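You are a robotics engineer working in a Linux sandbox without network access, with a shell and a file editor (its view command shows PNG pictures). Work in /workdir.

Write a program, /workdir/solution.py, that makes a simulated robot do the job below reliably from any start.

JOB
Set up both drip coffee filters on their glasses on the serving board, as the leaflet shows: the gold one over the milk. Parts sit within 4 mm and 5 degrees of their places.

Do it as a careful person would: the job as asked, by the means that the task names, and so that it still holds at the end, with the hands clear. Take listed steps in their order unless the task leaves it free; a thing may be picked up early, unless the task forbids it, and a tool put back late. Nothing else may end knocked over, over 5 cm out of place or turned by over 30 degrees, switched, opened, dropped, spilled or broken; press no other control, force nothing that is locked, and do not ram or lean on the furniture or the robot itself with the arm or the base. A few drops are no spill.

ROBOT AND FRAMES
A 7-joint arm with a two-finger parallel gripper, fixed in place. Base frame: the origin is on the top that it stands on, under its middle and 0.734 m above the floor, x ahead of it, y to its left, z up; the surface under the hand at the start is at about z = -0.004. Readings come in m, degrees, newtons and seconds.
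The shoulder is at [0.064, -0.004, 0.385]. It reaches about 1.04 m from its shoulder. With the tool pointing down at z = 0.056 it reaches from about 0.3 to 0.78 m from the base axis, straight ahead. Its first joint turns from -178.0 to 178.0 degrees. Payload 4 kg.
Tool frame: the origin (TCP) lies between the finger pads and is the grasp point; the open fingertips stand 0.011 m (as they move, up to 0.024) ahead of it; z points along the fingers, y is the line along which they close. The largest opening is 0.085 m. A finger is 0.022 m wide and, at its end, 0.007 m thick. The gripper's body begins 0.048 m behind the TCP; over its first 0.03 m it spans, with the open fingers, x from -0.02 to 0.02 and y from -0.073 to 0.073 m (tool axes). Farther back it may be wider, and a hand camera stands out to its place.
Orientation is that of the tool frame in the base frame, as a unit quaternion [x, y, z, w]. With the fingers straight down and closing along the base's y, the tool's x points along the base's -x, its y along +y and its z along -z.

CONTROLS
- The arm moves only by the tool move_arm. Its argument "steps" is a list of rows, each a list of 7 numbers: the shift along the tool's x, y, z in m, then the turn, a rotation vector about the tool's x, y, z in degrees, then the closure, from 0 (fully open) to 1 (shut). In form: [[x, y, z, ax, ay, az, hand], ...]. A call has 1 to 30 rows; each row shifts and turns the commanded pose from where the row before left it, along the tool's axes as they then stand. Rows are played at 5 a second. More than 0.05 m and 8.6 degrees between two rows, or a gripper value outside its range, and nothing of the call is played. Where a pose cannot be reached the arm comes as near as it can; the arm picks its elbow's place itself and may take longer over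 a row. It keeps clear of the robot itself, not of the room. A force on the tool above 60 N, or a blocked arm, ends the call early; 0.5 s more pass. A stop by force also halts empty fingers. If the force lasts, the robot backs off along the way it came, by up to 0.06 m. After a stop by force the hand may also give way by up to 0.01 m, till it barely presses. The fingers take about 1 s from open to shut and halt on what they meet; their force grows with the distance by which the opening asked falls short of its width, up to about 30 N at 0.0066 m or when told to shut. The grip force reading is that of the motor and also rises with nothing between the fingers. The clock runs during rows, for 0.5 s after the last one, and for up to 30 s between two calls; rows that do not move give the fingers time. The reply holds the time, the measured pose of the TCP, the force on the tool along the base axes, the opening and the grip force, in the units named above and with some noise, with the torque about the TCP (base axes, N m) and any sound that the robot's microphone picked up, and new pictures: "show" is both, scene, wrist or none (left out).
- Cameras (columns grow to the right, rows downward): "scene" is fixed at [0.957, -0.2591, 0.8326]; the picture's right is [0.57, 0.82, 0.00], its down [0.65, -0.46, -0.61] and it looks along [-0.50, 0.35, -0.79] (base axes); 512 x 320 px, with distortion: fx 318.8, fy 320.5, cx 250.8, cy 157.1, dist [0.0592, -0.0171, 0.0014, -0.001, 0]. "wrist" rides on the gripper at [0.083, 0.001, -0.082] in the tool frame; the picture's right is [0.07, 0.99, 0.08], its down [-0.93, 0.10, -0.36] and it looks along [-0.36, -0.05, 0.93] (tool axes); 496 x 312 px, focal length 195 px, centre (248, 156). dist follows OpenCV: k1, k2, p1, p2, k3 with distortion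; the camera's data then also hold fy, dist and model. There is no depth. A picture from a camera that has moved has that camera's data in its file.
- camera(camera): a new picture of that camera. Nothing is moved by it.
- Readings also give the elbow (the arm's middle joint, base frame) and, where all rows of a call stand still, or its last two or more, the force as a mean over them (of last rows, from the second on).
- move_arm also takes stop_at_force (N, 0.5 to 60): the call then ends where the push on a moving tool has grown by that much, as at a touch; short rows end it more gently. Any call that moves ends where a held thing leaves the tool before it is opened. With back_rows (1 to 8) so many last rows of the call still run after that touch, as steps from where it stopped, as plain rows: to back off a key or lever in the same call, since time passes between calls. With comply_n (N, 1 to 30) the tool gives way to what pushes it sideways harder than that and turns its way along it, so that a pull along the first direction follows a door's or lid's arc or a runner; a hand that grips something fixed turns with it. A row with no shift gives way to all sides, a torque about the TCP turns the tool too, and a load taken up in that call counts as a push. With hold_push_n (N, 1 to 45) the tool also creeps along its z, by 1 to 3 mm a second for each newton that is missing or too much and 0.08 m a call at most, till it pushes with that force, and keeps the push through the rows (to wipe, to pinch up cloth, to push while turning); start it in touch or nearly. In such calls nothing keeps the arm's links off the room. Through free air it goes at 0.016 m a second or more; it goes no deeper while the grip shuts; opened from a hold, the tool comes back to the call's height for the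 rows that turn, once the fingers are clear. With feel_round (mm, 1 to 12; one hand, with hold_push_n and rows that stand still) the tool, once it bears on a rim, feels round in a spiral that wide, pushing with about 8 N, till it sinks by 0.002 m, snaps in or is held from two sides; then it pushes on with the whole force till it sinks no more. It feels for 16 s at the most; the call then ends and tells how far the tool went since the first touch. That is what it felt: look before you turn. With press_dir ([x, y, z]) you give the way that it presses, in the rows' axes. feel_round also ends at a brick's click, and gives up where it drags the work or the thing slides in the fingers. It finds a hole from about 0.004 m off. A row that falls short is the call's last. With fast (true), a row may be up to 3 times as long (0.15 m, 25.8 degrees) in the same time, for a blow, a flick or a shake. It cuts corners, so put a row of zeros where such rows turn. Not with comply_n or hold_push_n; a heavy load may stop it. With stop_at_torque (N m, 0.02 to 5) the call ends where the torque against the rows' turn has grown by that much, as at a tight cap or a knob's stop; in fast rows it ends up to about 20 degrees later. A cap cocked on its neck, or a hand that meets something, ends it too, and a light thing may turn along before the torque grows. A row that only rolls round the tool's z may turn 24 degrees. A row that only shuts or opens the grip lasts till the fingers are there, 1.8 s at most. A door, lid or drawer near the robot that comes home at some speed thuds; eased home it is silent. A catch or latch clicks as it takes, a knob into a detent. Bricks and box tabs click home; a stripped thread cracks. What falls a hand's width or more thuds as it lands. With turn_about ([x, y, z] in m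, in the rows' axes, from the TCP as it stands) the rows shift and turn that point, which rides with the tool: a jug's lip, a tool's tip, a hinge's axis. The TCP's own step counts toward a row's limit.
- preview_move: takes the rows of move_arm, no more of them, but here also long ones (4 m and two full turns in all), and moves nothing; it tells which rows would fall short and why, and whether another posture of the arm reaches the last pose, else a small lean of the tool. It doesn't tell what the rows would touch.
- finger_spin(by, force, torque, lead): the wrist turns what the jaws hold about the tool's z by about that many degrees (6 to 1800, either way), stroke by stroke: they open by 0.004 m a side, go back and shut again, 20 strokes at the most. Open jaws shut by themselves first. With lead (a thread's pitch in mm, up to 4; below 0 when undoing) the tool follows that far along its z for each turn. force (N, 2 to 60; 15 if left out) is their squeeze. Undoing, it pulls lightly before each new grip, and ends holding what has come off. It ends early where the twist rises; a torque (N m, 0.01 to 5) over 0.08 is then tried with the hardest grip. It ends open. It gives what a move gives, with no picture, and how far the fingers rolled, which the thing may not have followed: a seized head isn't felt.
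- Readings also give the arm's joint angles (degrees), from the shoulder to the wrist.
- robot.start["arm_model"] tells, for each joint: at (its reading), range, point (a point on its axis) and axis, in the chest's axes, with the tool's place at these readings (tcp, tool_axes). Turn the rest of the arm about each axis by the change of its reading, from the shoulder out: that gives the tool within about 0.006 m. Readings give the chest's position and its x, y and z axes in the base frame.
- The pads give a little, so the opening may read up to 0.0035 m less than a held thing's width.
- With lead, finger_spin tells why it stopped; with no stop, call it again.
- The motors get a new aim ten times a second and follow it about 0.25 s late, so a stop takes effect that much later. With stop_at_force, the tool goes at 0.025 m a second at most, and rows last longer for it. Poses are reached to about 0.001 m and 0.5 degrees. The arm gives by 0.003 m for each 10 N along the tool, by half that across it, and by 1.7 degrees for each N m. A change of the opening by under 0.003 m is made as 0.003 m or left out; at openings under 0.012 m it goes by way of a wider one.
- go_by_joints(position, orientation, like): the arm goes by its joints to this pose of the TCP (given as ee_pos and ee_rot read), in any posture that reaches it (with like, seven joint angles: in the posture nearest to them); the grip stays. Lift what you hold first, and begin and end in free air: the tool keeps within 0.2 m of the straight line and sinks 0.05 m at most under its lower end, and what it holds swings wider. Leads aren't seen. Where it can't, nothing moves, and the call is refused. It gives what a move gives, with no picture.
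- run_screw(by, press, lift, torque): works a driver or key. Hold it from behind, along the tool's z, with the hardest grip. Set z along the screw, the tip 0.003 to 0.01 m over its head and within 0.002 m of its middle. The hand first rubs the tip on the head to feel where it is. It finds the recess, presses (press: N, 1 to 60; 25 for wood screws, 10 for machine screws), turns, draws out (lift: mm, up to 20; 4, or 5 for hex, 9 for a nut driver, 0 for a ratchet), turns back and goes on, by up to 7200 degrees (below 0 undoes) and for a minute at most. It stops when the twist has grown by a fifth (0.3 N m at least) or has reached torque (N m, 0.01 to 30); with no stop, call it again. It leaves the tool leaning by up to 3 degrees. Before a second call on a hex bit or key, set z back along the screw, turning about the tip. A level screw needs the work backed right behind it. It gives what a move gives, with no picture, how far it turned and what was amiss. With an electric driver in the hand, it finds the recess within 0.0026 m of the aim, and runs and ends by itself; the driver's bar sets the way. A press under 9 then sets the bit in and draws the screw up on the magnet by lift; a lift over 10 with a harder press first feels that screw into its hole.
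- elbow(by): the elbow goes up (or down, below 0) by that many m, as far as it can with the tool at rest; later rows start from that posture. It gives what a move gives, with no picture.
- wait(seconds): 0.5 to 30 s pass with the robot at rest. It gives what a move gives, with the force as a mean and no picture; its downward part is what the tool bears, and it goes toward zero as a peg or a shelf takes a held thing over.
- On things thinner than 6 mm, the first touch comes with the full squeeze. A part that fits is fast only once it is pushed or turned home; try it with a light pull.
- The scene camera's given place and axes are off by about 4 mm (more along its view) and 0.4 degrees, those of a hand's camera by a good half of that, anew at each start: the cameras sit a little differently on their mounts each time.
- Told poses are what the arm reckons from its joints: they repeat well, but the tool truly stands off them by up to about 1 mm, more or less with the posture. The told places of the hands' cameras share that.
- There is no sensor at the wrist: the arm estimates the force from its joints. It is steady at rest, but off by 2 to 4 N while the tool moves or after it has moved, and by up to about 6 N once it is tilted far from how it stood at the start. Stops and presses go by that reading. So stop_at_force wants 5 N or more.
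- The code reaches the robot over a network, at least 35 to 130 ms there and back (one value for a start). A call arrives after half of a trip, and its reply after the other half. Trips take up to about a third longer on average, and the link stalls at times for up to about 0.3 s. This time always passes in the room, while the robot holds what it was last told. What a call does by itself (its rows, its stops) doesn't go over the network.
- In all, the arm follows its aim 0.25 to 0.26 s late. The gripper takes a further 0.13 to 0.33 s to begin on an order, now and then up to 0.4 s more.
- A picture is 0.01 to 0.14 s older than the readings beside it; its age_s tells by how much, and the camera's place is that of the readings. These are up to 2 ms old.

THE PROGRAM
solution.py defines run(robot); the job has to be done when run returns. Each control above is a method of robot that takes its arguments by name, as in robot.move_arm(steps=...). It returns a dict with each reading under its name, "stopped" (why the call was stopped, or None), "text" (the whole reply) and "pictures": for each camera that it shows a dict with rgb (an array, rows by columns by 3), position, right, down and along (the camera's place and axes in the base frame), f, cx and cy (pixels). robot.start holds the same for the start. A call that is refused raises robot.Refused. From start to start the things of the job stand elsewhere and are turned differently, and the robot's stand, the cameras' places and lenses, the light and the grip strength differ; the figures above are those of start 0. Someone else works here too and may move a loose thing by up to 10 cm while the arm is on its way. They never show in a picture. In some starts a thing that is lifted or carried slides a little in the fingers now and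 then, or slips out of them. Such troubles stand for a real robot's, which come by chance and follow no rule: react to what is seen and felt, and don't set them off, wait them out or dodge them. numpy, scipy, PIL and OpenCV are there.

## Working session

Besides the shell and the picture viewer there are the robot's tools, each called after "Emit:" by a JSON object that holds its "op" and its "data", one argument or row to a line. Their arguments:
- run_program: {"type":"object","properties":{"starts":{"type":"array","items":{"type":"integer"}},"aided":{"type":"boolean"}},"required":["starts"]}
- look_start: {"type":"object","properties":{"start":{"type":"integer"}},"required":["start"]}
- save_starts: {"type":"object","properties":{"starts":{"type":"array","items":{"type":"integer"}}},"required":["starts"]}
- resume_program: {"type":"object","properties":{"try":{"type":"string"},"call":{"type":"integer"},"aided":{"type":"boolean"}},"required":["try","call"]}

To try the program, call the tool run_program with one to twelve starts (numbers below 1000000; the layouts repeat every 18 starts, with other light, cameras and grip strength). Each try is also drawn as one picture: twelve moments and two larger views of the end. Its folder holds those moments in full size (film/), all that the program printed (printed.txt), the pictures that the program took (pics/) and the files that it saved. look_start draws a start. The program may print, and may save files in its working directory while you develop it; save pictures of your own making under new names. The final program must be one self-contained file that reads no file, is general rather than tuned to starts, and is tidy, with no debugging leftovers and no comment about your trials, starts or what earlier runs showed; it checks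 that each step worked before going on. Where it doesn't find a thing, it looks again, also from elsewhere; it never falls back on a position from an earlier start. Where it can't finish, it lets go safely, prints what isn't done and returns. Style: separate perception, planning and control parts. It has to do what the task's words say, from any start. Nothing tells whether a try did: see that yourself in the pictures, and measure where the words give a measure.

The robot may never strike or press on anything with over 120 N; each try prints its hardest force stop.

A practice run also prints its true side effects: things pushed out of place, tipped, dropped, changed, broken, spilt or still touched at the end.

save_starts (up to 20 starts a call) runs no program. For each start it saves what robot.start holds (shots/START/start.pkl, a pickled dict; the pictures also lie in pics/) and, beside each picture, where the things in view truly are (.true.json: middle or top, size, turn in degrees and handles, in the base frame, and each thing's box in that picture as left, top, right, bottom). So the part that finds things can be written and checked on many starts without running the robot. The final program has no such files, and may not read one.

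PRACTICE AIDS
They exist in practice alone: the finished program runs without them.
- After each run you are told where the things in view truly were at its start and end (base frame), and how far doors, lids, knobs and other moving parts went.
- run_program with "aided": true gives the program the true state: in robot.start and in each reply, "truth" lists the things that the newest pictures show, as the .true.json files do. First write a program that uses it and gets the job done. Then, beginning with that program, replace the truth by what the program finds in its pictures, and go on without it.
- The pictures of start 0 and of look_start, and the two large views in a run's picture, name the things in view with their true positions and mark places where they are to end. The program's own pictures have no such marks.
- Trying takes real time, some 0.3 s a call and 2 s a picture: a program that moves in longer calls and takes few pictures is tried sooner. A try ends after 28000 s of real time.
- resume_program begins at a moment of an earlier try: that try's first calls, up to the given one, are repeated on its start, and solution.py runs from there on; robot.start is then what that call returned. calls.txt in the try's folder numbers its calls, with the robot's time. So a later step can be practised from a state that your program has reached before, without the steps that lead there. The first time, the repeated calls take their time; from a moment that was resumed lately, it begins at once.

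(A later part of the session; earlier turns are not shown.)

Emit:
{"op": "run_program", "data": {
  "starts": [62112,63121,64130,65139,66148,67157,68166,71193,72202,80002,80021,80054]
}}

```text
start 62112: the program ran to its end; ended at 747 s after 373 calls; force stops 0; side effects: none; picture: runs/036_start62112/film.png
truly, at the start (base frame, m): milk glass middle [0.316, 0.28, 0.051], turned -36.0 degrees; gold filter dish middle [0.219, 0.089, 0.019], turned -45.0 degrees; gold filter chamber middle [0.617, 0.263, 0.038], turned -80.0 degrees; gold filter press middle [0.26, 0.183, 0.025], turned 131.0 degrees; gold filter lid middle [0.696, 0.249, 0.024], turned 27.0 degrees; plain glass middle [0.501, 0.253, 0.051], turned -125.0 degrees; silver filter dish middle [0.689, 0.101, 0.019], turned 126.0 degrees; silver filter chamber middle [0.409, 0.257, 0.038], turned -70.0 degrees; silver filter press middle [0.653, 0.011, 0.014], turned 18.0 degrees; silver filter lid middle [0.196, 0.286, 0.024], turned 49.0 degrees; serving board middle [0.467, 0.127, 0.019], turned 0.0 degrees; coffee work board middle [0.467, 0.165, 0.005], turned 0.0 degrees
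truly, at the end (base frame, m): milk glass middle [0.41, 0.128, 0.06], turned 26.0 degrees; gold filter dish middle [0.41, 0.129, 0.104], turned -45.0 degrees; gold filter chamber middle [0.411, 0.128, 0.132], turned -80.0 degrees; gold filter lid middle [0.411, 0.127, 0.168], turned 26.0 degrees; plain glass middle [0.524, 0.125, 0.06], turned -124.0 degrees; silver filter dish middle [0.524, 0.126, 0.104], turned 123.0 degrees; silver filter chamber middle [0.524, 0.127, 0.132], turned -70.0 degrees; silver filter lid middle [0.523, 0.127, 0.168], turned 30.0 degrees; serving board middle [0.467, 0.127, 0.019], turned 0.0 degrees; coffee work board middle [0.467, 0.165, 0.005], turned 0.0 degrees; leaflet middle [0.515, 0.422, 0.132], turned -1.0 degrees
gold glass: it slipped out of the fingers
Both filters are set up on their glasses.

start 63121: the program ran to its end; ended at 641 s after 321 calls; force stops 0; side effects: none; picture: runs/036_start63121/film.png
truly, at the start (base frame, m): milk glass middle [0.585, -0.271, 0.049], turned -178.0 degrees; gold filter dish middle [0.252, -0.075, 0.018], turned -54.0 degrees; gold filter chamber middle [0.449, -0.106, 0.037], turned -175.0 degrees; gold filter press middle [0.53, -0.363, 0.024], turned 103.0 degrees; gold filter lid middle [0.341, 0.091, 0.017], turned -120.0 degrees; plain glass middle [0.395, -0.003, 0.049], turned -95.0 degrees; silver filter dish middle [0.577, -0.459, 0.018], turned -59.0 degrees; silver filter chamber middle [0.534, -0.156, 0.037], turned 26.0 degrees; silver filter press middle [0.31, -0.123, 0.024], turned -64.0 degrees; silver filter lid middle [0.623, -0.355, 0.023], turned 5.0 degrees; serving board middle [0.416, -0.239, 0.018], turned -47.0 degrees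; coffee work board middle [0.443, -0.213, 0.004], turned -47.0 degrees; leaflet middle [0.648, -0.027, 0.131], turned -49.0 degrees
truly, at the end (base frame, m): milk glass middle [0.378, -0.2, 0.058], turned -178.0 degrees; gold filter dish middle [0.378, -0.2, 0.1], turned -54.0 degrees; gold filter chamber middle [0.378, -0.201, 0.127], turned -176.0 degrees; gold filter lid middle [0.378, -0.201, 0.162], turned -148.0 degrees; plain glass middle [0.453, -0.28, 0.058], turned -105.0 degrees; silver filter dish middle [0.453, -0.28, 0.1], turned -60.0 degrees; silver filter chamber middle [0.453, -0.28, 0.127], turned 26.0 degrees; silver filter lid middle [0.453, -0.279, 0.162], turned 4.0 degrees; serving board middle [0.416, -0.239, 0.018], turned -47.0 degrees; coffee work board middle [0.443, -0.213, 0.004], turned -47.0 degrees; leaflet middle [0.648, -0.027, 0.131], turned -49.0 degrees
Both filters are set up on their glasses.

start 64130: the program ran to its end; ended at 620 s after 314 calls; force stops 0; side effects: none; picture: runs/036_start64130/film.png
truly, at the start (base frame, m): milk glass middle [0.453, 0.363, 0.045], turned 24.0 degrees; gold filter dish middle [0.174, 0.205, 0.014], turned 133.0 degrees; gold filter chamber middle [0.286, 0.336, 0.033], turned -57.0 degrees; gold filter press middle [0.58, 0.184, 0.02], turned 131.0 degrees; gold filter lid middle [0.669, 0.313, 0.019], turned -169.0 degrees; plain glass middle [0.384, 0.336, 0.045], turned -110.0 degrees; silver filter dish middle [0.686, 0.176, 0.014], turned 178.0 degrees; silver filter chamber middle [0.565, 0.347, 0.033], turned -90.0 degrees; silver filter press middle [0.28, 0.173, 0.02], turned -35.0 degrees; silver filter lid middle [0.159, 0.329,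 0.019], turned -118.0 degrees; serving board middle [0.427, 0.223, 0.014], turned 3.0 degrees; coffee work board middle [0.425, 0.264, 0.0], turned 3.0 degrees
truly, at the end (base frame, m): milk glass middle [0.372, 0.221, 0.054], turned 24.0 degrees; gold filter dish middle [0.372, 0.221, 0.097], turned 134.0 degrees; gold filter chamber middle [0.372, 0.221, 0.123], turned -58.0 degrees; gold filter lid middle [0.372, 0.22, 0.159], turned -169.0 degrees; plain glass middle [0.481, 0.228, 0.054], turned -110.0 degrees; silver filter dish middle [0.482, 0.228, 0.097], turned 177.0 degrees; silver filter chamber middle [0.482, 0.228, 0.123], turned -90.0 degrees; silver filter lid middle [0.482, 0.227, 0.159], turned -127.0 degrees; serving board middle [0.427, 0.223, 0.014], turned 3.0 degrees; coffee work board middle [0.425, 0.264, 0.0], turned 3.0 degrees; leaflet middle [0.386, 0.541, 0.127], turned 7.0 degrees
Both filters are set up on their glasses.

start 65139: the simulator could not run this start; take another

start 66148: the program ran to its end; ended at 711 s after 359 calls; force stops 0; side effects: none; picture: runs/036_start66148/film.png
truly, at the start (base frame, m): milk glass middle [0.467, 0.358, 0.054], turned 14.0 degrees; gold filter dish middle [0.213, 0.192, 0.02], turned -26.0 degrees; gold filter chamber middle [0.314, 0.358, 0.04], turned -11.0 degrees; gold filter press middle [0.292, 0.22, 0.026], turned 108.0 degrees; gold filter lid middle [0.174, 0.332, 0.025], turned -96.0 degrees; plain glass middle [0.6, 0.345, 0.054], turned -35.0 degrees; silver filter dish middle [0.71, 0.203, 0.02], turned -102.0 degrees; silver filter chamber middle [0.387, 0.348, 0.04], turned -121.0 degrees; silver filter press middle [0.602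, 0.128, 0.014], turned -164.0 degrees; silver filter lid middle [0.681, 0.331, 0.025], turned 70.0 degrees; leaflet middle [0.446, 0.546, 0.132], turned 2.0 degrees
truly, at the end (base frame, m): milk glass middle [0.393, 0.222, 0.063], turned 14.0 degrees; gold filter dish middle [0.393, 0.222, 0.109], turned -26.0 degrees; gold filter chamber middle [0.393, 0.222, 0.138], turned -11.0 degrees; gold filter lid middle [0.394, 0.221, 0.176], turned -107.0 degrees; plain glass middle [0.511, 0.234, 0.063], turned -34.0 degrees; silver filter dish middle [0.511, 0.234, 0.109], turned -102.0 degrees; silver filter chamber middle [0.511, 0.234, 0.138], turned -121.0 degrees; silver filter lid middle [0.51, 0.234, 0.176], turned 68.0 degrees; serving board middle [0.452, 0.228, 0.02], turned 6.0 degrees; coffee work board middle [0.447, 0.267, 0.005], turned 6.0 degrees; leaflet middle [0.446, 0.546, 0.132], turned 2.0 degrees
silver glass: something is not where it should be
Both filters are set up on their glasses.

start 67157: the program ran to its end; ended at 618 s after 313 calls; force stops 0; side effects: none; picture: runs/036_start67157/film.png
truly, at the start (base frame, m): milk glass middle [0.635, 0.294, 0.042], turned -157.0 degrees; gold filter dish middle [0.222, 0.174, 0.011], turned -141.0 degrees; gold filter chamber middle [0.504, 0.323, 0.03], turned 28.0 degrees; gold filter press middle [0.304, 0.199, 0.016], turned -121.0 degrees; plain glass middle [0.401, 0.319, 0.042], turned -140.0 degrees; silver filter dish middle [0.751, 0.126, 0.011], turned -110.0 degrees; silver filter chamber middle [0.304, 0.339, 0.03], turned 1.0 degrees; silver filter press middle [0.648, 0.069, 0.005], turned 175.0 degrees; silver filter lid middle [0.7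, 0.269, 0.016], turned -3.0 degrees; serving board middle [0.463, 0.194, 0.011], turned -3.0 degrees; coffee work board middle [0.465, 0.234, -0.003], turned -3.0 degrees
truly, at the end (base frame, m): milk glass middle [0.408, 0.196, 0.051], turned -157.0 degrees; gold filter dish middle [0.409, 0.196, 0.093], turned -142.0 degrees; gold filter chamber middle [0.409, 0.196, 0.12], turned 28.0 degrees; gold filter lid middle [0.409, 0.196, 0.155], turned 57.0 degrees; plain glass middle [0.517, 0.192, 0.051], turned -140.0 degrees; silver filter dish middle [0.518, 0.193, 0.093], turned -110.0 degrees; silver filter chamber middle [0.517, 0.192, 0.12], turned 0.0 degrees; silver filter lid middle [0.517, 0.191, 0.155], turned -3.0 degrees; serving board middle [0.463, 0.194, 0.011], turned -3.0 degrees; coffee work board middle [0.465, 0.234, -0.003], turned -3.0 degrees; leaflet middle [0.45, 0.51, 0.123], turned -3.0 degrees
Both filters are set up on their glasses.

start 68166: the program ran to its end; ended at 684 s after 330 calls; force stops 0; side effects: none; picture: runs/036_start68166/film.png
truly, at the start (base frame, m): milk glass middle [0.63, 0.193, 0.048], turned -47.0 degrees; gold filter dish middle [0.259, -0.014, 0.007], turned -7.0 degrees; gold filter chamber middle [0.34, 0.217, 0.035], turned 27.0 degrees; gold filter press middle [0.281, 0.125, 0.022], turned 21.0 degrees; gold filter lid middle [0.721, 0.16, 0.022], turned -54.0 degrees; plain glass middle [0.431, 0.221, 0.048], turned 89.0 degrees; silver filter dish middle [0.725, -0.038, 0.007], turned 128.0 degrees; silver filter chamber middle [0.538, 0.195, 0.035], turned -90.0 degrees; silver filter press middle [0.533, -0.028, 0.011], turned -80.0 degrees; silver filter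 lid middle [0.234, 0.233, 0.022], turned -154.0 degrees
truly, at the end (base frame, m): milk glass middle [0.421, 0.085, 0.057], turned -47.0 degrees; gold filter dish middle [0.422, 0.086, 0.1], turned 93.0 degrees; gold filter chamber middle [0.422, 0.087, 0.128], turned 28.0 degrees; gold filter lid middle [0.421, 0.087, 0.164], turned -56.0 degrees; plain glass middle [0.533, 0.081, 0.057], turned 88.0 degrees; silver filter dish middle [0.533, 0.082, 0.101], turned 176.0 degrees; silver filter chamber middle [0.533, 0.082, 0.128], turned -90.0 degrees; silver filter lid middle [0.533, 0.082, 0.164], turned -165.0 degrees; serving board middle [0.477, 0.084, 0.017], turned -3.0 degrees; coffee work board middle [0.479, 0.121, 0.002], turned -3.0 degrees; leaflet middle [0.455, 0.382, 0.129], turned -5.0 degrees
Both filters are set up on their glasses.

start 71193: the program ran to its end; ended at 658 s after 323 calls; force stops 0; side effects: none; picture: runs/036_start71193/film.png
truly, at the start (base frame, m): milk glass middle [0.273, 0.361, 0.053], turned 136.0 degrees; gold filter dish middle [0.18, 0.166, 0.018], turned 61.0 degrees; gold filter chamber middle [0.371, 0.309, 0.039], turned -31.0 degrees; gold filter press middle [0.261, 0.178, 0.025], turned -39.0 degrees; gold filter lid middle [0.172, 0.339, 0.024], turned -132.0 degrees; plain glass middle [0.524, 0.363, 0.053], turned -28.0 degrees; silver filter dish middle [0.681, 0.14, 0.016], turned -174.0 degrees; silver filter chamber middle [0.442, 0.374, 0.039], turned 27.0 degrees; silver filter press middle [0.563, 0.228, 0.025], turned -56.0 degrees; silver filter lid middle [0.626, 0.339, 0.024], turned -9.0 degrees; serving board middle [0.41, 0.211, 0.019], turned 5.0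 degrees; coffee work board middle [0.407, 0.249, 0.003], turned 5.0 degrees
truly, at the end (base frame, m): milk glass middle [0.351, 0.204, 0.063], turned 137.0 degrees; gold filter dish middle [0.352, 0.203, 0.11], turned 71.0 degrees; gold filter chamber middle [0.351, 0.204, 0.14], turned -32.0 degrees; gold filter lid middle [0.351, 0.204, 0.178], turned -143.0 degrees; silver filter dish middle [0.471, 0.215, 0.11], turned -175.0 degrees; silver filter lid middle [0.471, 0.216, 0.178], turned -8.0 degrees; serving board middle [0.41, 0.211, 0.019], turned 5.0 degrees; coffee work board middle [0.407, 0.249, 0.003], turned 5.0 degrees; leaflet middle [0.425, 0.525, 0.13], turned 2.0 degrees
Both filters are set up on their glasses.

start 72202: the program ran to its end; ended at 750 s after 370 calls; force stops 0; side effects: none; picture: runs/036_start72202/film.png
truly, at the start (base frame, m): milk glass middle [0.509, 0.188, 0.044], turned -26.0 degrees; gold filter dish middle [0.219, 0.07, 0.014], turned -63.0 degrees; gold filter chamber middle [0.419, 0.216, 0.032], turned 32.0 degrees; gold filter press middle [0.607, 0.089, 0.019], turned 24.0 degrees; gold filter lid middle [0.177, 0.276, 0.013], turned 136.0 degrees; plain glass middle [0.574, 0.224, 0.044], turned -92.0 degrees; silver filter dish middle [0.712, 0.047, 0.014], turned -66.0 degrees; silver filter chamber middle [0.338, 0.241, 0.032], turned 5.0 degrees; silver filter press middle [0.308, 0.059, 0.019], turned 100.0 degrees; silver filter lid middle [0.701, 0.165, 0.019], turned 19.0 degrees; leaflet middle [0.491, 0.406, 0.127], turned -3.0 degrees
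truly, at the end (base frame, m): milk glass middle [0.398, 0.096, 0.053], turned -26.0 degrees; gold filter dish middle [0.397, 0.097, 0.094], turned -73.0 degrees; gold filter chamber middle [0.398, 0.096, 0.119], turned 32.0 degrees; gold filter lid middle [0.398, 0.097, 0.153], turned 105.0 degrees; plain glass middle [0.504, 0.093, 0.053], turned -91.0 degrees; silver filter dish middle [0.504, 0.093, 0.094], turned -68.0 degrees; silver filter chamber middle [0.505, 0.092, 0.119], turned 6.0 degrees; silver filter lid middle [0.505, 0.092, 0.153], turned 19.0 degrees; serving board middle [0.451, 0.095, 0.014], turned -2.0 degrees; coffee work board middle [0.452, 0.132, 0.0], turned -2.0 degrees; leaflet middle [0.491, 0.406, 0.127], turned -3.0 degrees
gold press: something is not where it should be
Both filters are set up on their glasses.

start 80002: the program ran to its end; ended at 651 s after 331 calls; force stops 0; side effects: none; picture: runs/036_start80002/film.png
truly, at the start (base frame, m): milk glass middle [0.515, 0.188, 0.047], turned -3.0 degrees; gold filter dish middle [0.251, 0.067, 0.014], turned 98.0 degrees; gold filter chamber middle [0.642, 0.178, 0.034], turned -96.0 degrees; gold filter press middle [0.325, 0.026, 0.02], turned 30.0 degrees; gold filter lid middle [0.712, 0.129, 0.019], turned 32.0 degrees; plain glass middle [0.428, 0.165, 0.047], turned -83.0 degrees; silver filter dish middle [0.729, -0.079, 0.01], turned -120.0 degrees; silver filter chamber middle [0.349, 0.165, 0.034], turned -85.0 degrees; silver filter press middle [0.585, -0.079, 0.014], turned 179.0 degrees; silver filter lid middle [0.279, 0.215, 0.019], turned -135.0 degrees; serving board middle [0.485, 0.043, 0.014], turned -5.0 degrees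; coffee work board middle [0.488, 0.082, 0.0], turned -5.0 degrees; leaflet middle [0.569, 0.353, 0.127], turned -6.0 degrees
truly, at the end (base frame, m): milk glass middle [0.428, 0.046, 0.056], turned -4.0 degrees; gold filter dish middle [0.428, 0.047, 0.1], turned 97.0 degrees; gold filter chamber middle [0.429, 0.047, 0.128], turned -96.0 degrees; gold filter lid middle [0.428, 0.048, 0.165], turned 44.0 degrees; plain glass middle [0.54, 0.036, 0.056], turned -84.0 degrees; silver filter dish middle [0.54, 0.036, 0.1], turned -119.0 degrees; silver filter chamber middle [0.541, 0.037, 0.128], turned -85.0 degrees; silver filter lid middle [0.541, 0.036, 0.165], turned -148.0 degrees; serving board middle [0.485, 0.043, 0.014], turned -5.0 degrees; coffee work board middle [0.488, 0.082, 0.0], turned -5.0 degrees; leaflet middle [0.569, 0.353, 0.127], turned -6.0 degrees
Both filters are set up on their glasses.

start 80021: the program ran to its end; ended at 1037 s after 513 calls; force stops 0; side effects: none; picture: runs/036_start80021/film.png
truly, at the start (base frame, m): milk glass middle [0.493, 0.286, 0.051], turned -12.0 degrees; gold filter dish middle [0.238, 0.051, 0.01], turned 154.0 degrees; gold filter chamber middle [0.371, 0.308, 0.038], turned -38.0 degrees; gold filter press middle [0.274, 0.168, 0.024], turned -121.0 degrees; gold filter lid middle [0.656, 0.274, 0.024], turned -15.0 degrees; plain glass middle [0.276, 0.27, 0.051], turned -156.0 degrees; silver filter dish middle [0.689, 0.096, 0.015], turned -63.0 degrees; silver filter chamber middle [0.564, 0.303, 0.038], turned 106.0 degrees; silver filter press middle [0.697, 0.181, 0.024], turned -160.0 degrees; silver filter lid middle [0.212, 0.323, 0.024], turned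 111.0 degrees
truly, at the end (base frame, m): milk glass middle [0.384, 0.173, 0.059], turned -12.0 degrees; gold filter dish middle [0.385, 0.172, 0.102], turned 78.0 degrees; gold filter chamber middle [0.385, 0.173, 0.129], turned -38.0 degrees; gold filter lid middle [0.384, 0.172, 0.165], turned -15.0 degrees; plain glass middle [0.494, 0.18, 0.059], turned -166.0 degrees; silver filter dish middle [0.494, 0.18, 0.102], turned -65.0 degrees; silver filter chamber middle [0.495, 0.181, 0.129], turned 106.0 degrees; silver filter lid middle [0.495, 0.181, 0.165], turned -133.0 degrees; serving board middle [0.439, 0.177, 0.019], turned 4.0 degrees; coffee work board middle [0.437, 0.215, 0.005], turned 4.0 degrees; leaflet middle [0.41, 0.489, 0.132], turned 3.0 degrees
silver glass: something is not where it should be
gold dish: it slipped out of the fingers
gold dish: it was not found
gold dish: it slipped out of the fingers
Both filters are set up on their glasses.

start 80054: the program ran to its end; ended at 716 s after 354 calls; force stops 0; side effects: none; picture: runs/036_start80054/film.png
truly, at the start (base frame, m): milk glass middle [0.205, 0.386, 0.051], turned 177.0 degrees; gold filter dish middle [0.359, 0.687, 0.017], turned -40.0 degrees; gold filter chamber middle [0.187, 0.559, 0.037], turned 81.0 degrees; gold filter press middle [0.139, 0.164, 0.019], turned -28.0 degrees; plain glass middle [0.214, 0.305, 0.051], turned 143.0 degrees; silver filter dish middle [0.346, 0.232, 0.017], turned -141.0 degrees; silver filter chamber middle [0.216, 0.489, 0.037], turned 144.0 degrees; silver filter press middle [0.422, 0.605, 0.018], turned -145.0 degrees; silver filter lid middle [0.235, 0.231, 0.023], turned 99.0 degrees; serving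 board middle [0.317, 0.443, 0.018], turned 91.0 degrees; coffee work board middle [0.278, 0.443, 0.003], turned 91.0 degrees; leaflet middle [0.004, 0.454, 0.13], turned 87.0 degrees
truly, at the end (base frame, m): milk glass middle [0.32, 0.386, 0.06], turned 177.0 degrees; gold filter dish middle [0.32, 0.386, 0.104], turned -39.0 degrees; gold filter chamber middle [0.32, 0.386, 0.132], turned 80.0 degrees; gold filter lid middle [0.319, 0.386, 0.169], turned -98.0 degrees; plain glass middle [0.317, 0.5, 0.06], turned 143.0 degrees; silver filter dish middle [0.316, 0.501, 0.104], turned -102.0 degrees; silver filter chamber middle [0.317, 0.501, 0.132], turned 144.0 degrees; silver filter lid middle [0.317, 0.5, 0.169], turned 98.0 degrees; serving board middle [0.317, 0.443, 0.018], turned 91.0 degrees; coffee work board middle [0.278, 0.443, 0.003], turned 91.0 degrees; leaflet middle [0.004, 0.454, 0.13], turned 87.0 degrees
Both filters are set up on their glasses.
```

```bash
cd /workdir/dev && timeout 200 python endcheck.py 036 && python - <<'E'
import cv2
im=cv2.imread('/workdir/runs/036_start80021/film.png'); cv2.imwrite('/workdir/my/film80021.png',im[:600])
E
```

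```text
(no output)
```

View /workdir/my/end_036.png

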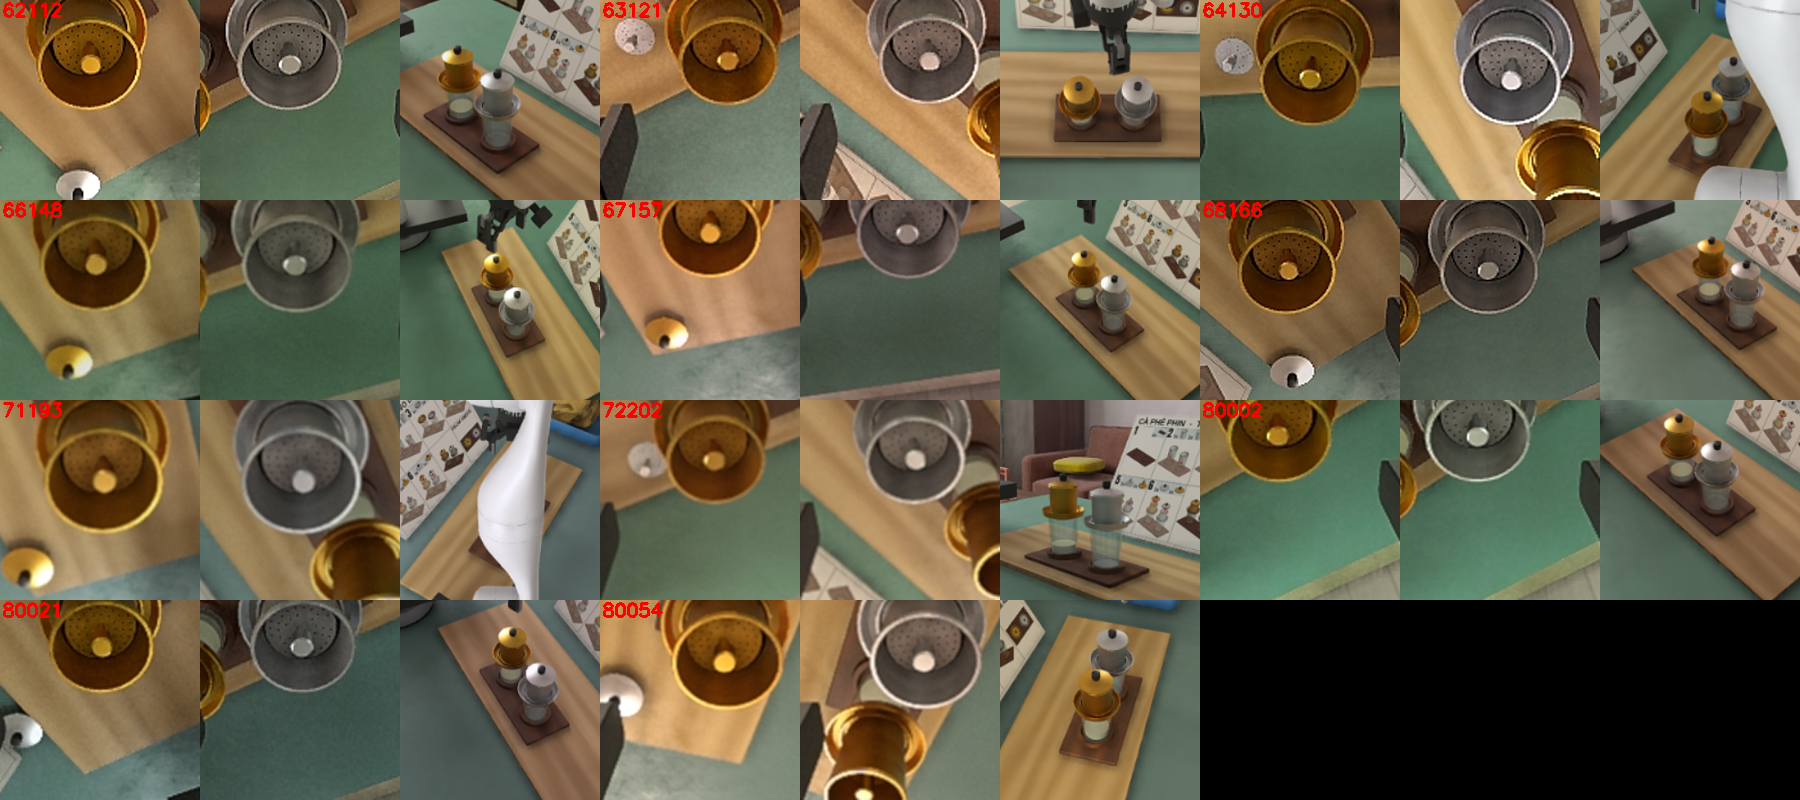

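View /workdir/my/film80021.png

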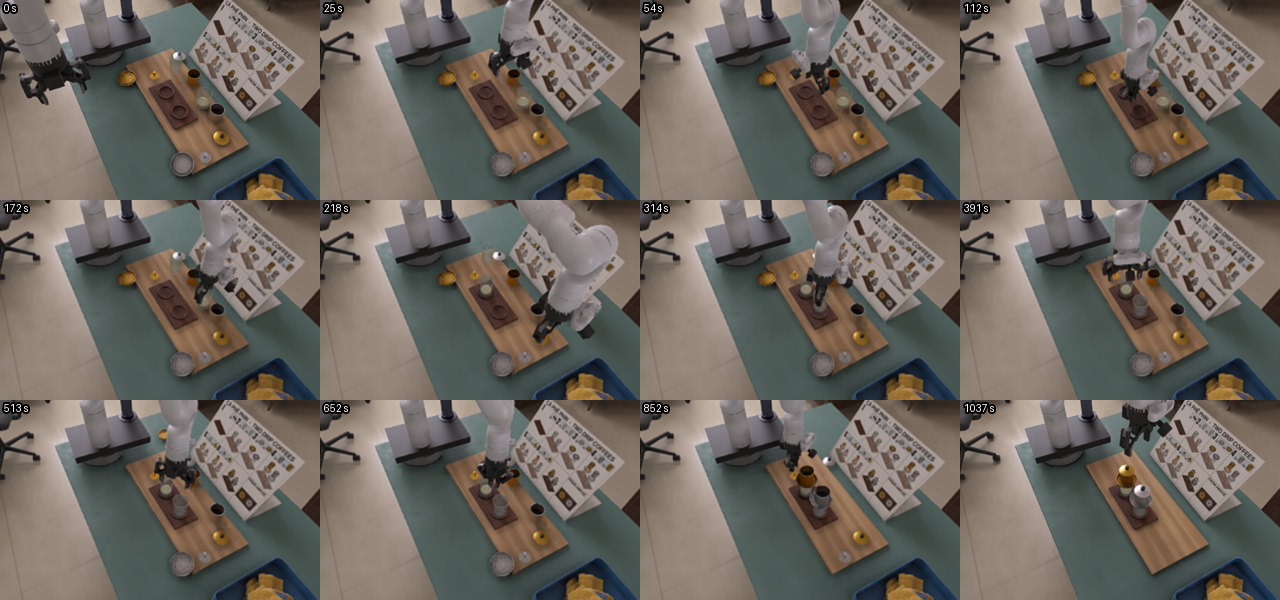

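```bash
cd /workdir && md5sum solution.py dev/old/final_036.py && wc -l solution.py && grep -nE "open\(|pickle|np\.load|imread|imwrite|truth|\.save\(" solution.py; python3 -m py_compile solution.py && echo compiled
```

```text
a55336563218de86dd3052f74cd0a8c8  solution.py
a55336563218de86dd3052f74cd0a8c8  dev/old/final_036.py
1702 solution.py
compiled
```

Emit:
{"op": "run_program", "data": {
  "starts": [65157]
}}

```text
start 65157: the program ran to its end; ended at 747 s after 368 calls; force stops 0; side effects: none; picture: runs/037_start65157/film.png
truly, at the start (base frame, m): milk glass middle [0.348, 0.095, 0.049], turned -78.0 degrees; gold filter dish middle [0.782, 0.275, 0.014], turned -21.0 degrees; gold filter chamber middle [0.503, 0.223, 0.035], turned 65.0 degrees; gold filter press middle [0.461, -0.022, 0.021], turned 47.0 degrees; gold filter lid middle [0.623, 0.349, 0.02], turned -70.0 degrees; plain glass middle [0.543, 0.295, 0.049], turned -135.0 degrees; silver filter dish middle [0.416, -0.09, 0.014], turned 1.0 degrees; silver filter chamber middle [0.438, 0.14, 0.035], turned 139.0 degrees; silver filter press middle [0.695, 0.088, 0.009], turned 33.0 degrees; silver filter lid middle [0.285, 0.051, 0.02], turned 52.0 degrees; leaflet middle [0.348, 0.342, 0.126], turned 47.0 degrees; coffee work board middle [0.522, 0.13, -0.001], turned 47.0 degrees; serving board middle [0.551, 0.103, 0.015], turned 47.0 degrees
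truly, at the end (base frame, m): milk glass middle [0.51, 0.06, 0.058], turned -78.0 degrees; gold filter dish middle [0.511, 0.06, 0.105], turned -20.0 degrees; gold filter chamber middle [0.511, 0.06, 0.134], turned 65.0 degrees; gold filter lid middle [0.51, 0.06, 0.172], turned -72.0 degrees; plain glass middle [0.591, 0.147, 0.058], turned -132.0 degrees; silver filter dish middle [0.591, 0.147, 0.105], turned 40.0 degrees; silver filter chamber middle [0.592, 0.147, 0.134], turned 139.0 degrees; silver filter lid middle [0.591, 0.146, 0.172], turned 51.0 degrees; serving board middle [0.551, 0.103, 0.015], turned 47.0 degrees; coffee work board middle [0.522, 0.13, -0.001], turned 47.0 degrees; leaflet middle [0.348, 0.342, 0.126], turned 47.0 degrees
silver dish: it slipped out of the fingers
Both filters are set up on their glasses.
```

View /workdir/runs/037_start65157/film.png

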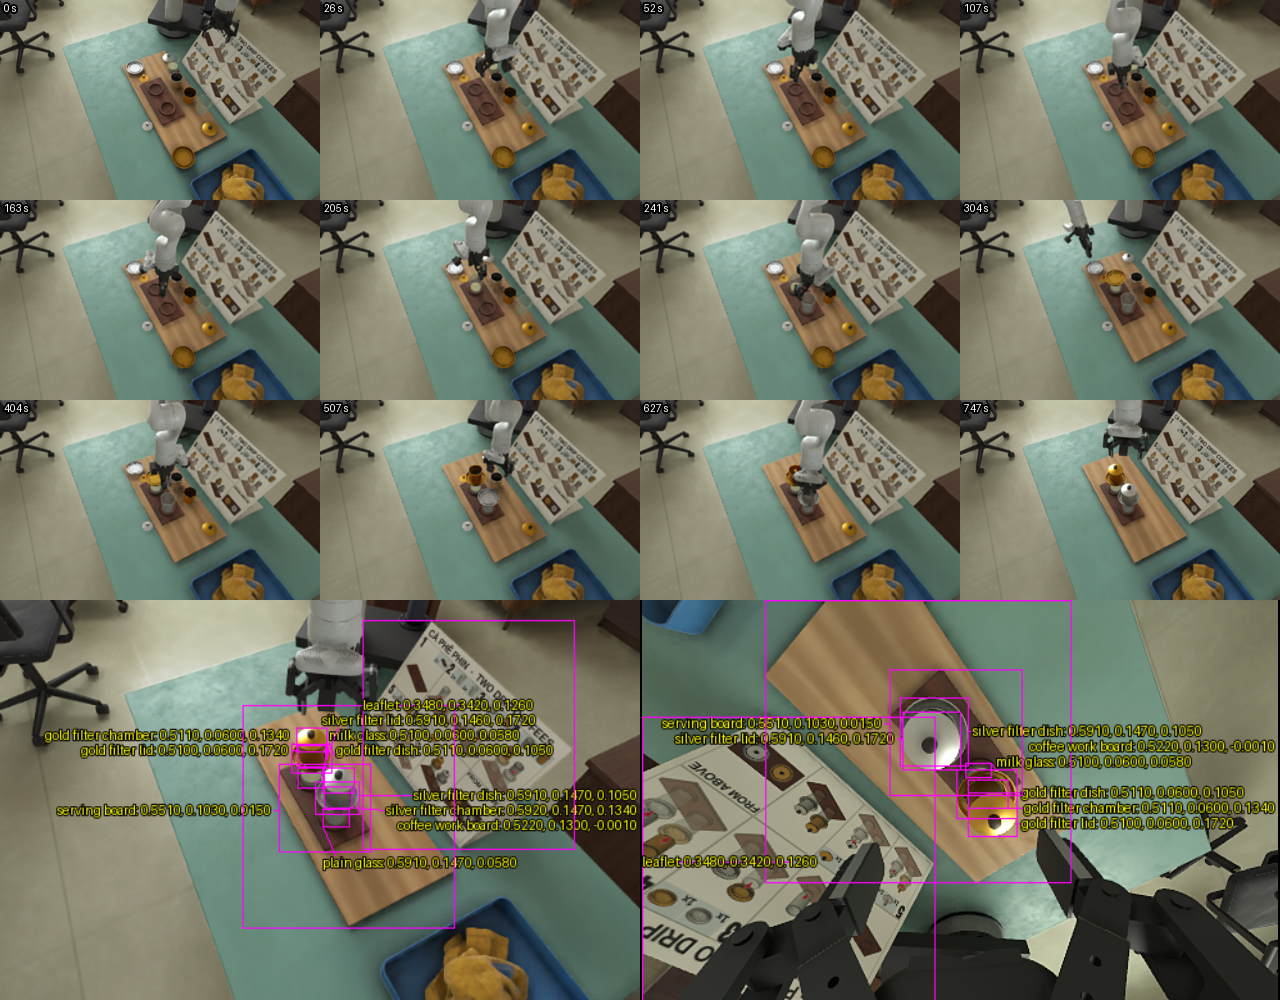

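```bash
cd /workdir && ls runs/037_start65157 runs/037_start65157/film && ls runs/037_start65157/pics | grep png | tail -40; ls dev | head -80; grep -l "end_" dev/*.py dev/*.sh 2>/dev/null
```

```text
runs/037_start65157:
calls.txt
film
film.png
pics
printed.txt
solution.py

runs/037_start65157/film:
00_0s.png
01_26s.png
02_52s.png
03_107s.png
04_163s.png
05_205s.png
06_241s.png
07_304s.png
08_404s.png
09_507s.png
10_627s.png
11_747s.png
231_wrist.png
239_wrist.png
243_wrist.png
248_wrist.png
252_wrist.png
255_wrist.png
258_wrist.png
266_wrist.png
269_wrist.png
275_wrist.png
279_wrist.png
282_wrist.png
284_wrist.png
293_wrist.png
296_wrist.png
302_wrist.png
306_wrist.png
310_wrist.png
312_wrist.png
320_wrist.png
323_wrist.png
330_wrist.png
334_wrist.png
337_wrist.png
339_wrist.png
348_wrist.png
351_wrist.png
357_wrist.png
362_wrist.png
365_wrist.png
367_wrist.png
375_wrist.png
378_wrist.png
385_wrist.png
389_wrist.png
392_wrist.png
394_wrist.png
402_wrist.png
406_wrist.png
409_wrist.png
aided1.py
ba.py
build.sh
common.py
ed.py
elb.npy
elb.py
endcheck.py
ev.py
events.py
exlib.py
geo.pkl
geo.py
geo2.py
held.py
leaf.py
mk.py
mkA.py
mkB.py
mock.py
mounts.pkl
mounts0.py
obs.pkl
old
ov.py
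probe.py
rec.py
scores.py
show.py
sino.pkl
src
stage.py
stray.py
t.py
t1.py
t10.py
t11.py
t12.py
t13.py
t14.py
t2.py
t3.py
t4.py
t5.py
t6.py
t7.py
t8.py
t9.py
tdet.py
tgauge.py
thand.py
tmeas.py
tplan.py
tr.py
trev.py
trev2.py
ttip.py
ttip2.py
viz.py
dev/endcheck.py
```

```bash
cd /workdir && sed -n 1,60p dev/endcheck.py; cat runs/037_start65157/printed.txt; cd dev && python3 endcheck.py 037; ls -t /workdir/*.png /workdir/dev/*.png 2>/dev/null | head -3
```

```text
import glob,sys,cv2,json,numpy as np
T=[]
for d in sorted(glob.glob(f'/workdir/runs/{sys.argv[1]}_*'),key=lambda d:int(d.split('start')[1])):
    P=sorted(glob.glob(d+'/pics/*_wrist.png')); C=[json.load(open(p[:-3]+'json')) for p in P]
    X=np.array([c['position'] for c in C]); A=np.array([c['along'] for c in C])
    # pairs of inspection views: same height, looking at one point from two sides
    pairs=[i for i in range(1,len(P)) if abs(X[i,2]-X[i-1,2])<.03 and .09<np.linalg.norm(X[i]-X[i-1])<.16 and np.linalg.norm((X[i]+.19*A[i])-(X[i-1]+.19*A[i-1]))<.055 and X[i,2]>.26]
    row=[]
    for i in pairs[-4:-2]:
        c=C[i]; im=cv2.imread(P[i]); s=c['f']/195; u,v=int(c['cx']),int(c['cy']+42*s); h=int(68*s)
        row.append(cv2.resize(im[max(0,v-h):v+h,u-h:u+h],(200,200),interpolation=cv2.INTER_CUBIC))
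    im=cv2.imread(sorted(glob.glob(d+'/film/*.png'))[-1]); H,W=im.shape[:2]
    row.append(cv2.resize(im[int(H*.25):int(H*.8),int(W/2-H*.275):int(W/2+H*.275)],(200,200),interpolation=cv2.INTER_CUBIC))
    t=np.hstack(row); cv2.putText(t,d.split('start')[1],(2,16),0,.6,(0,0,255),2); T.append(t)
T+=[0*T[0]]*(-len(T)%3)
cv2.imwrite(f'/workdir/my/end_{sys.argv[1]}.png',np.vstack([np.hstack(T[i:i+3]) for i in range(0,len(T),3)]))
silver dish: it slipped out of the fingers
Both filters are set up on their glasses.
```

View /workdir/my/end_037.png

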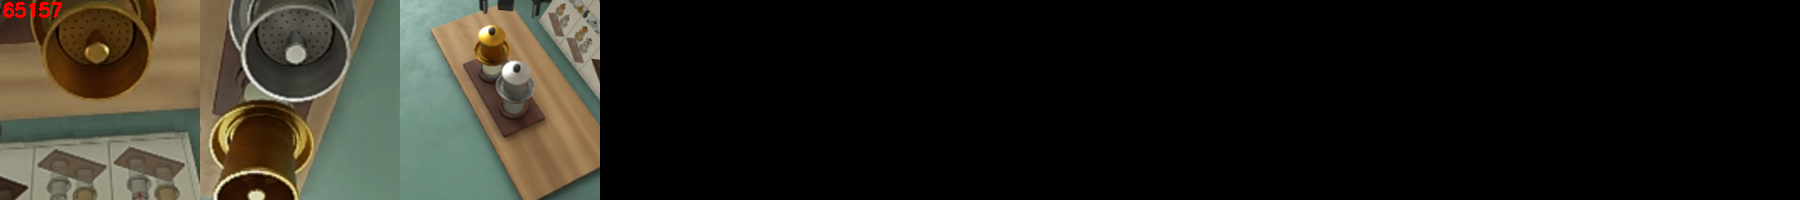

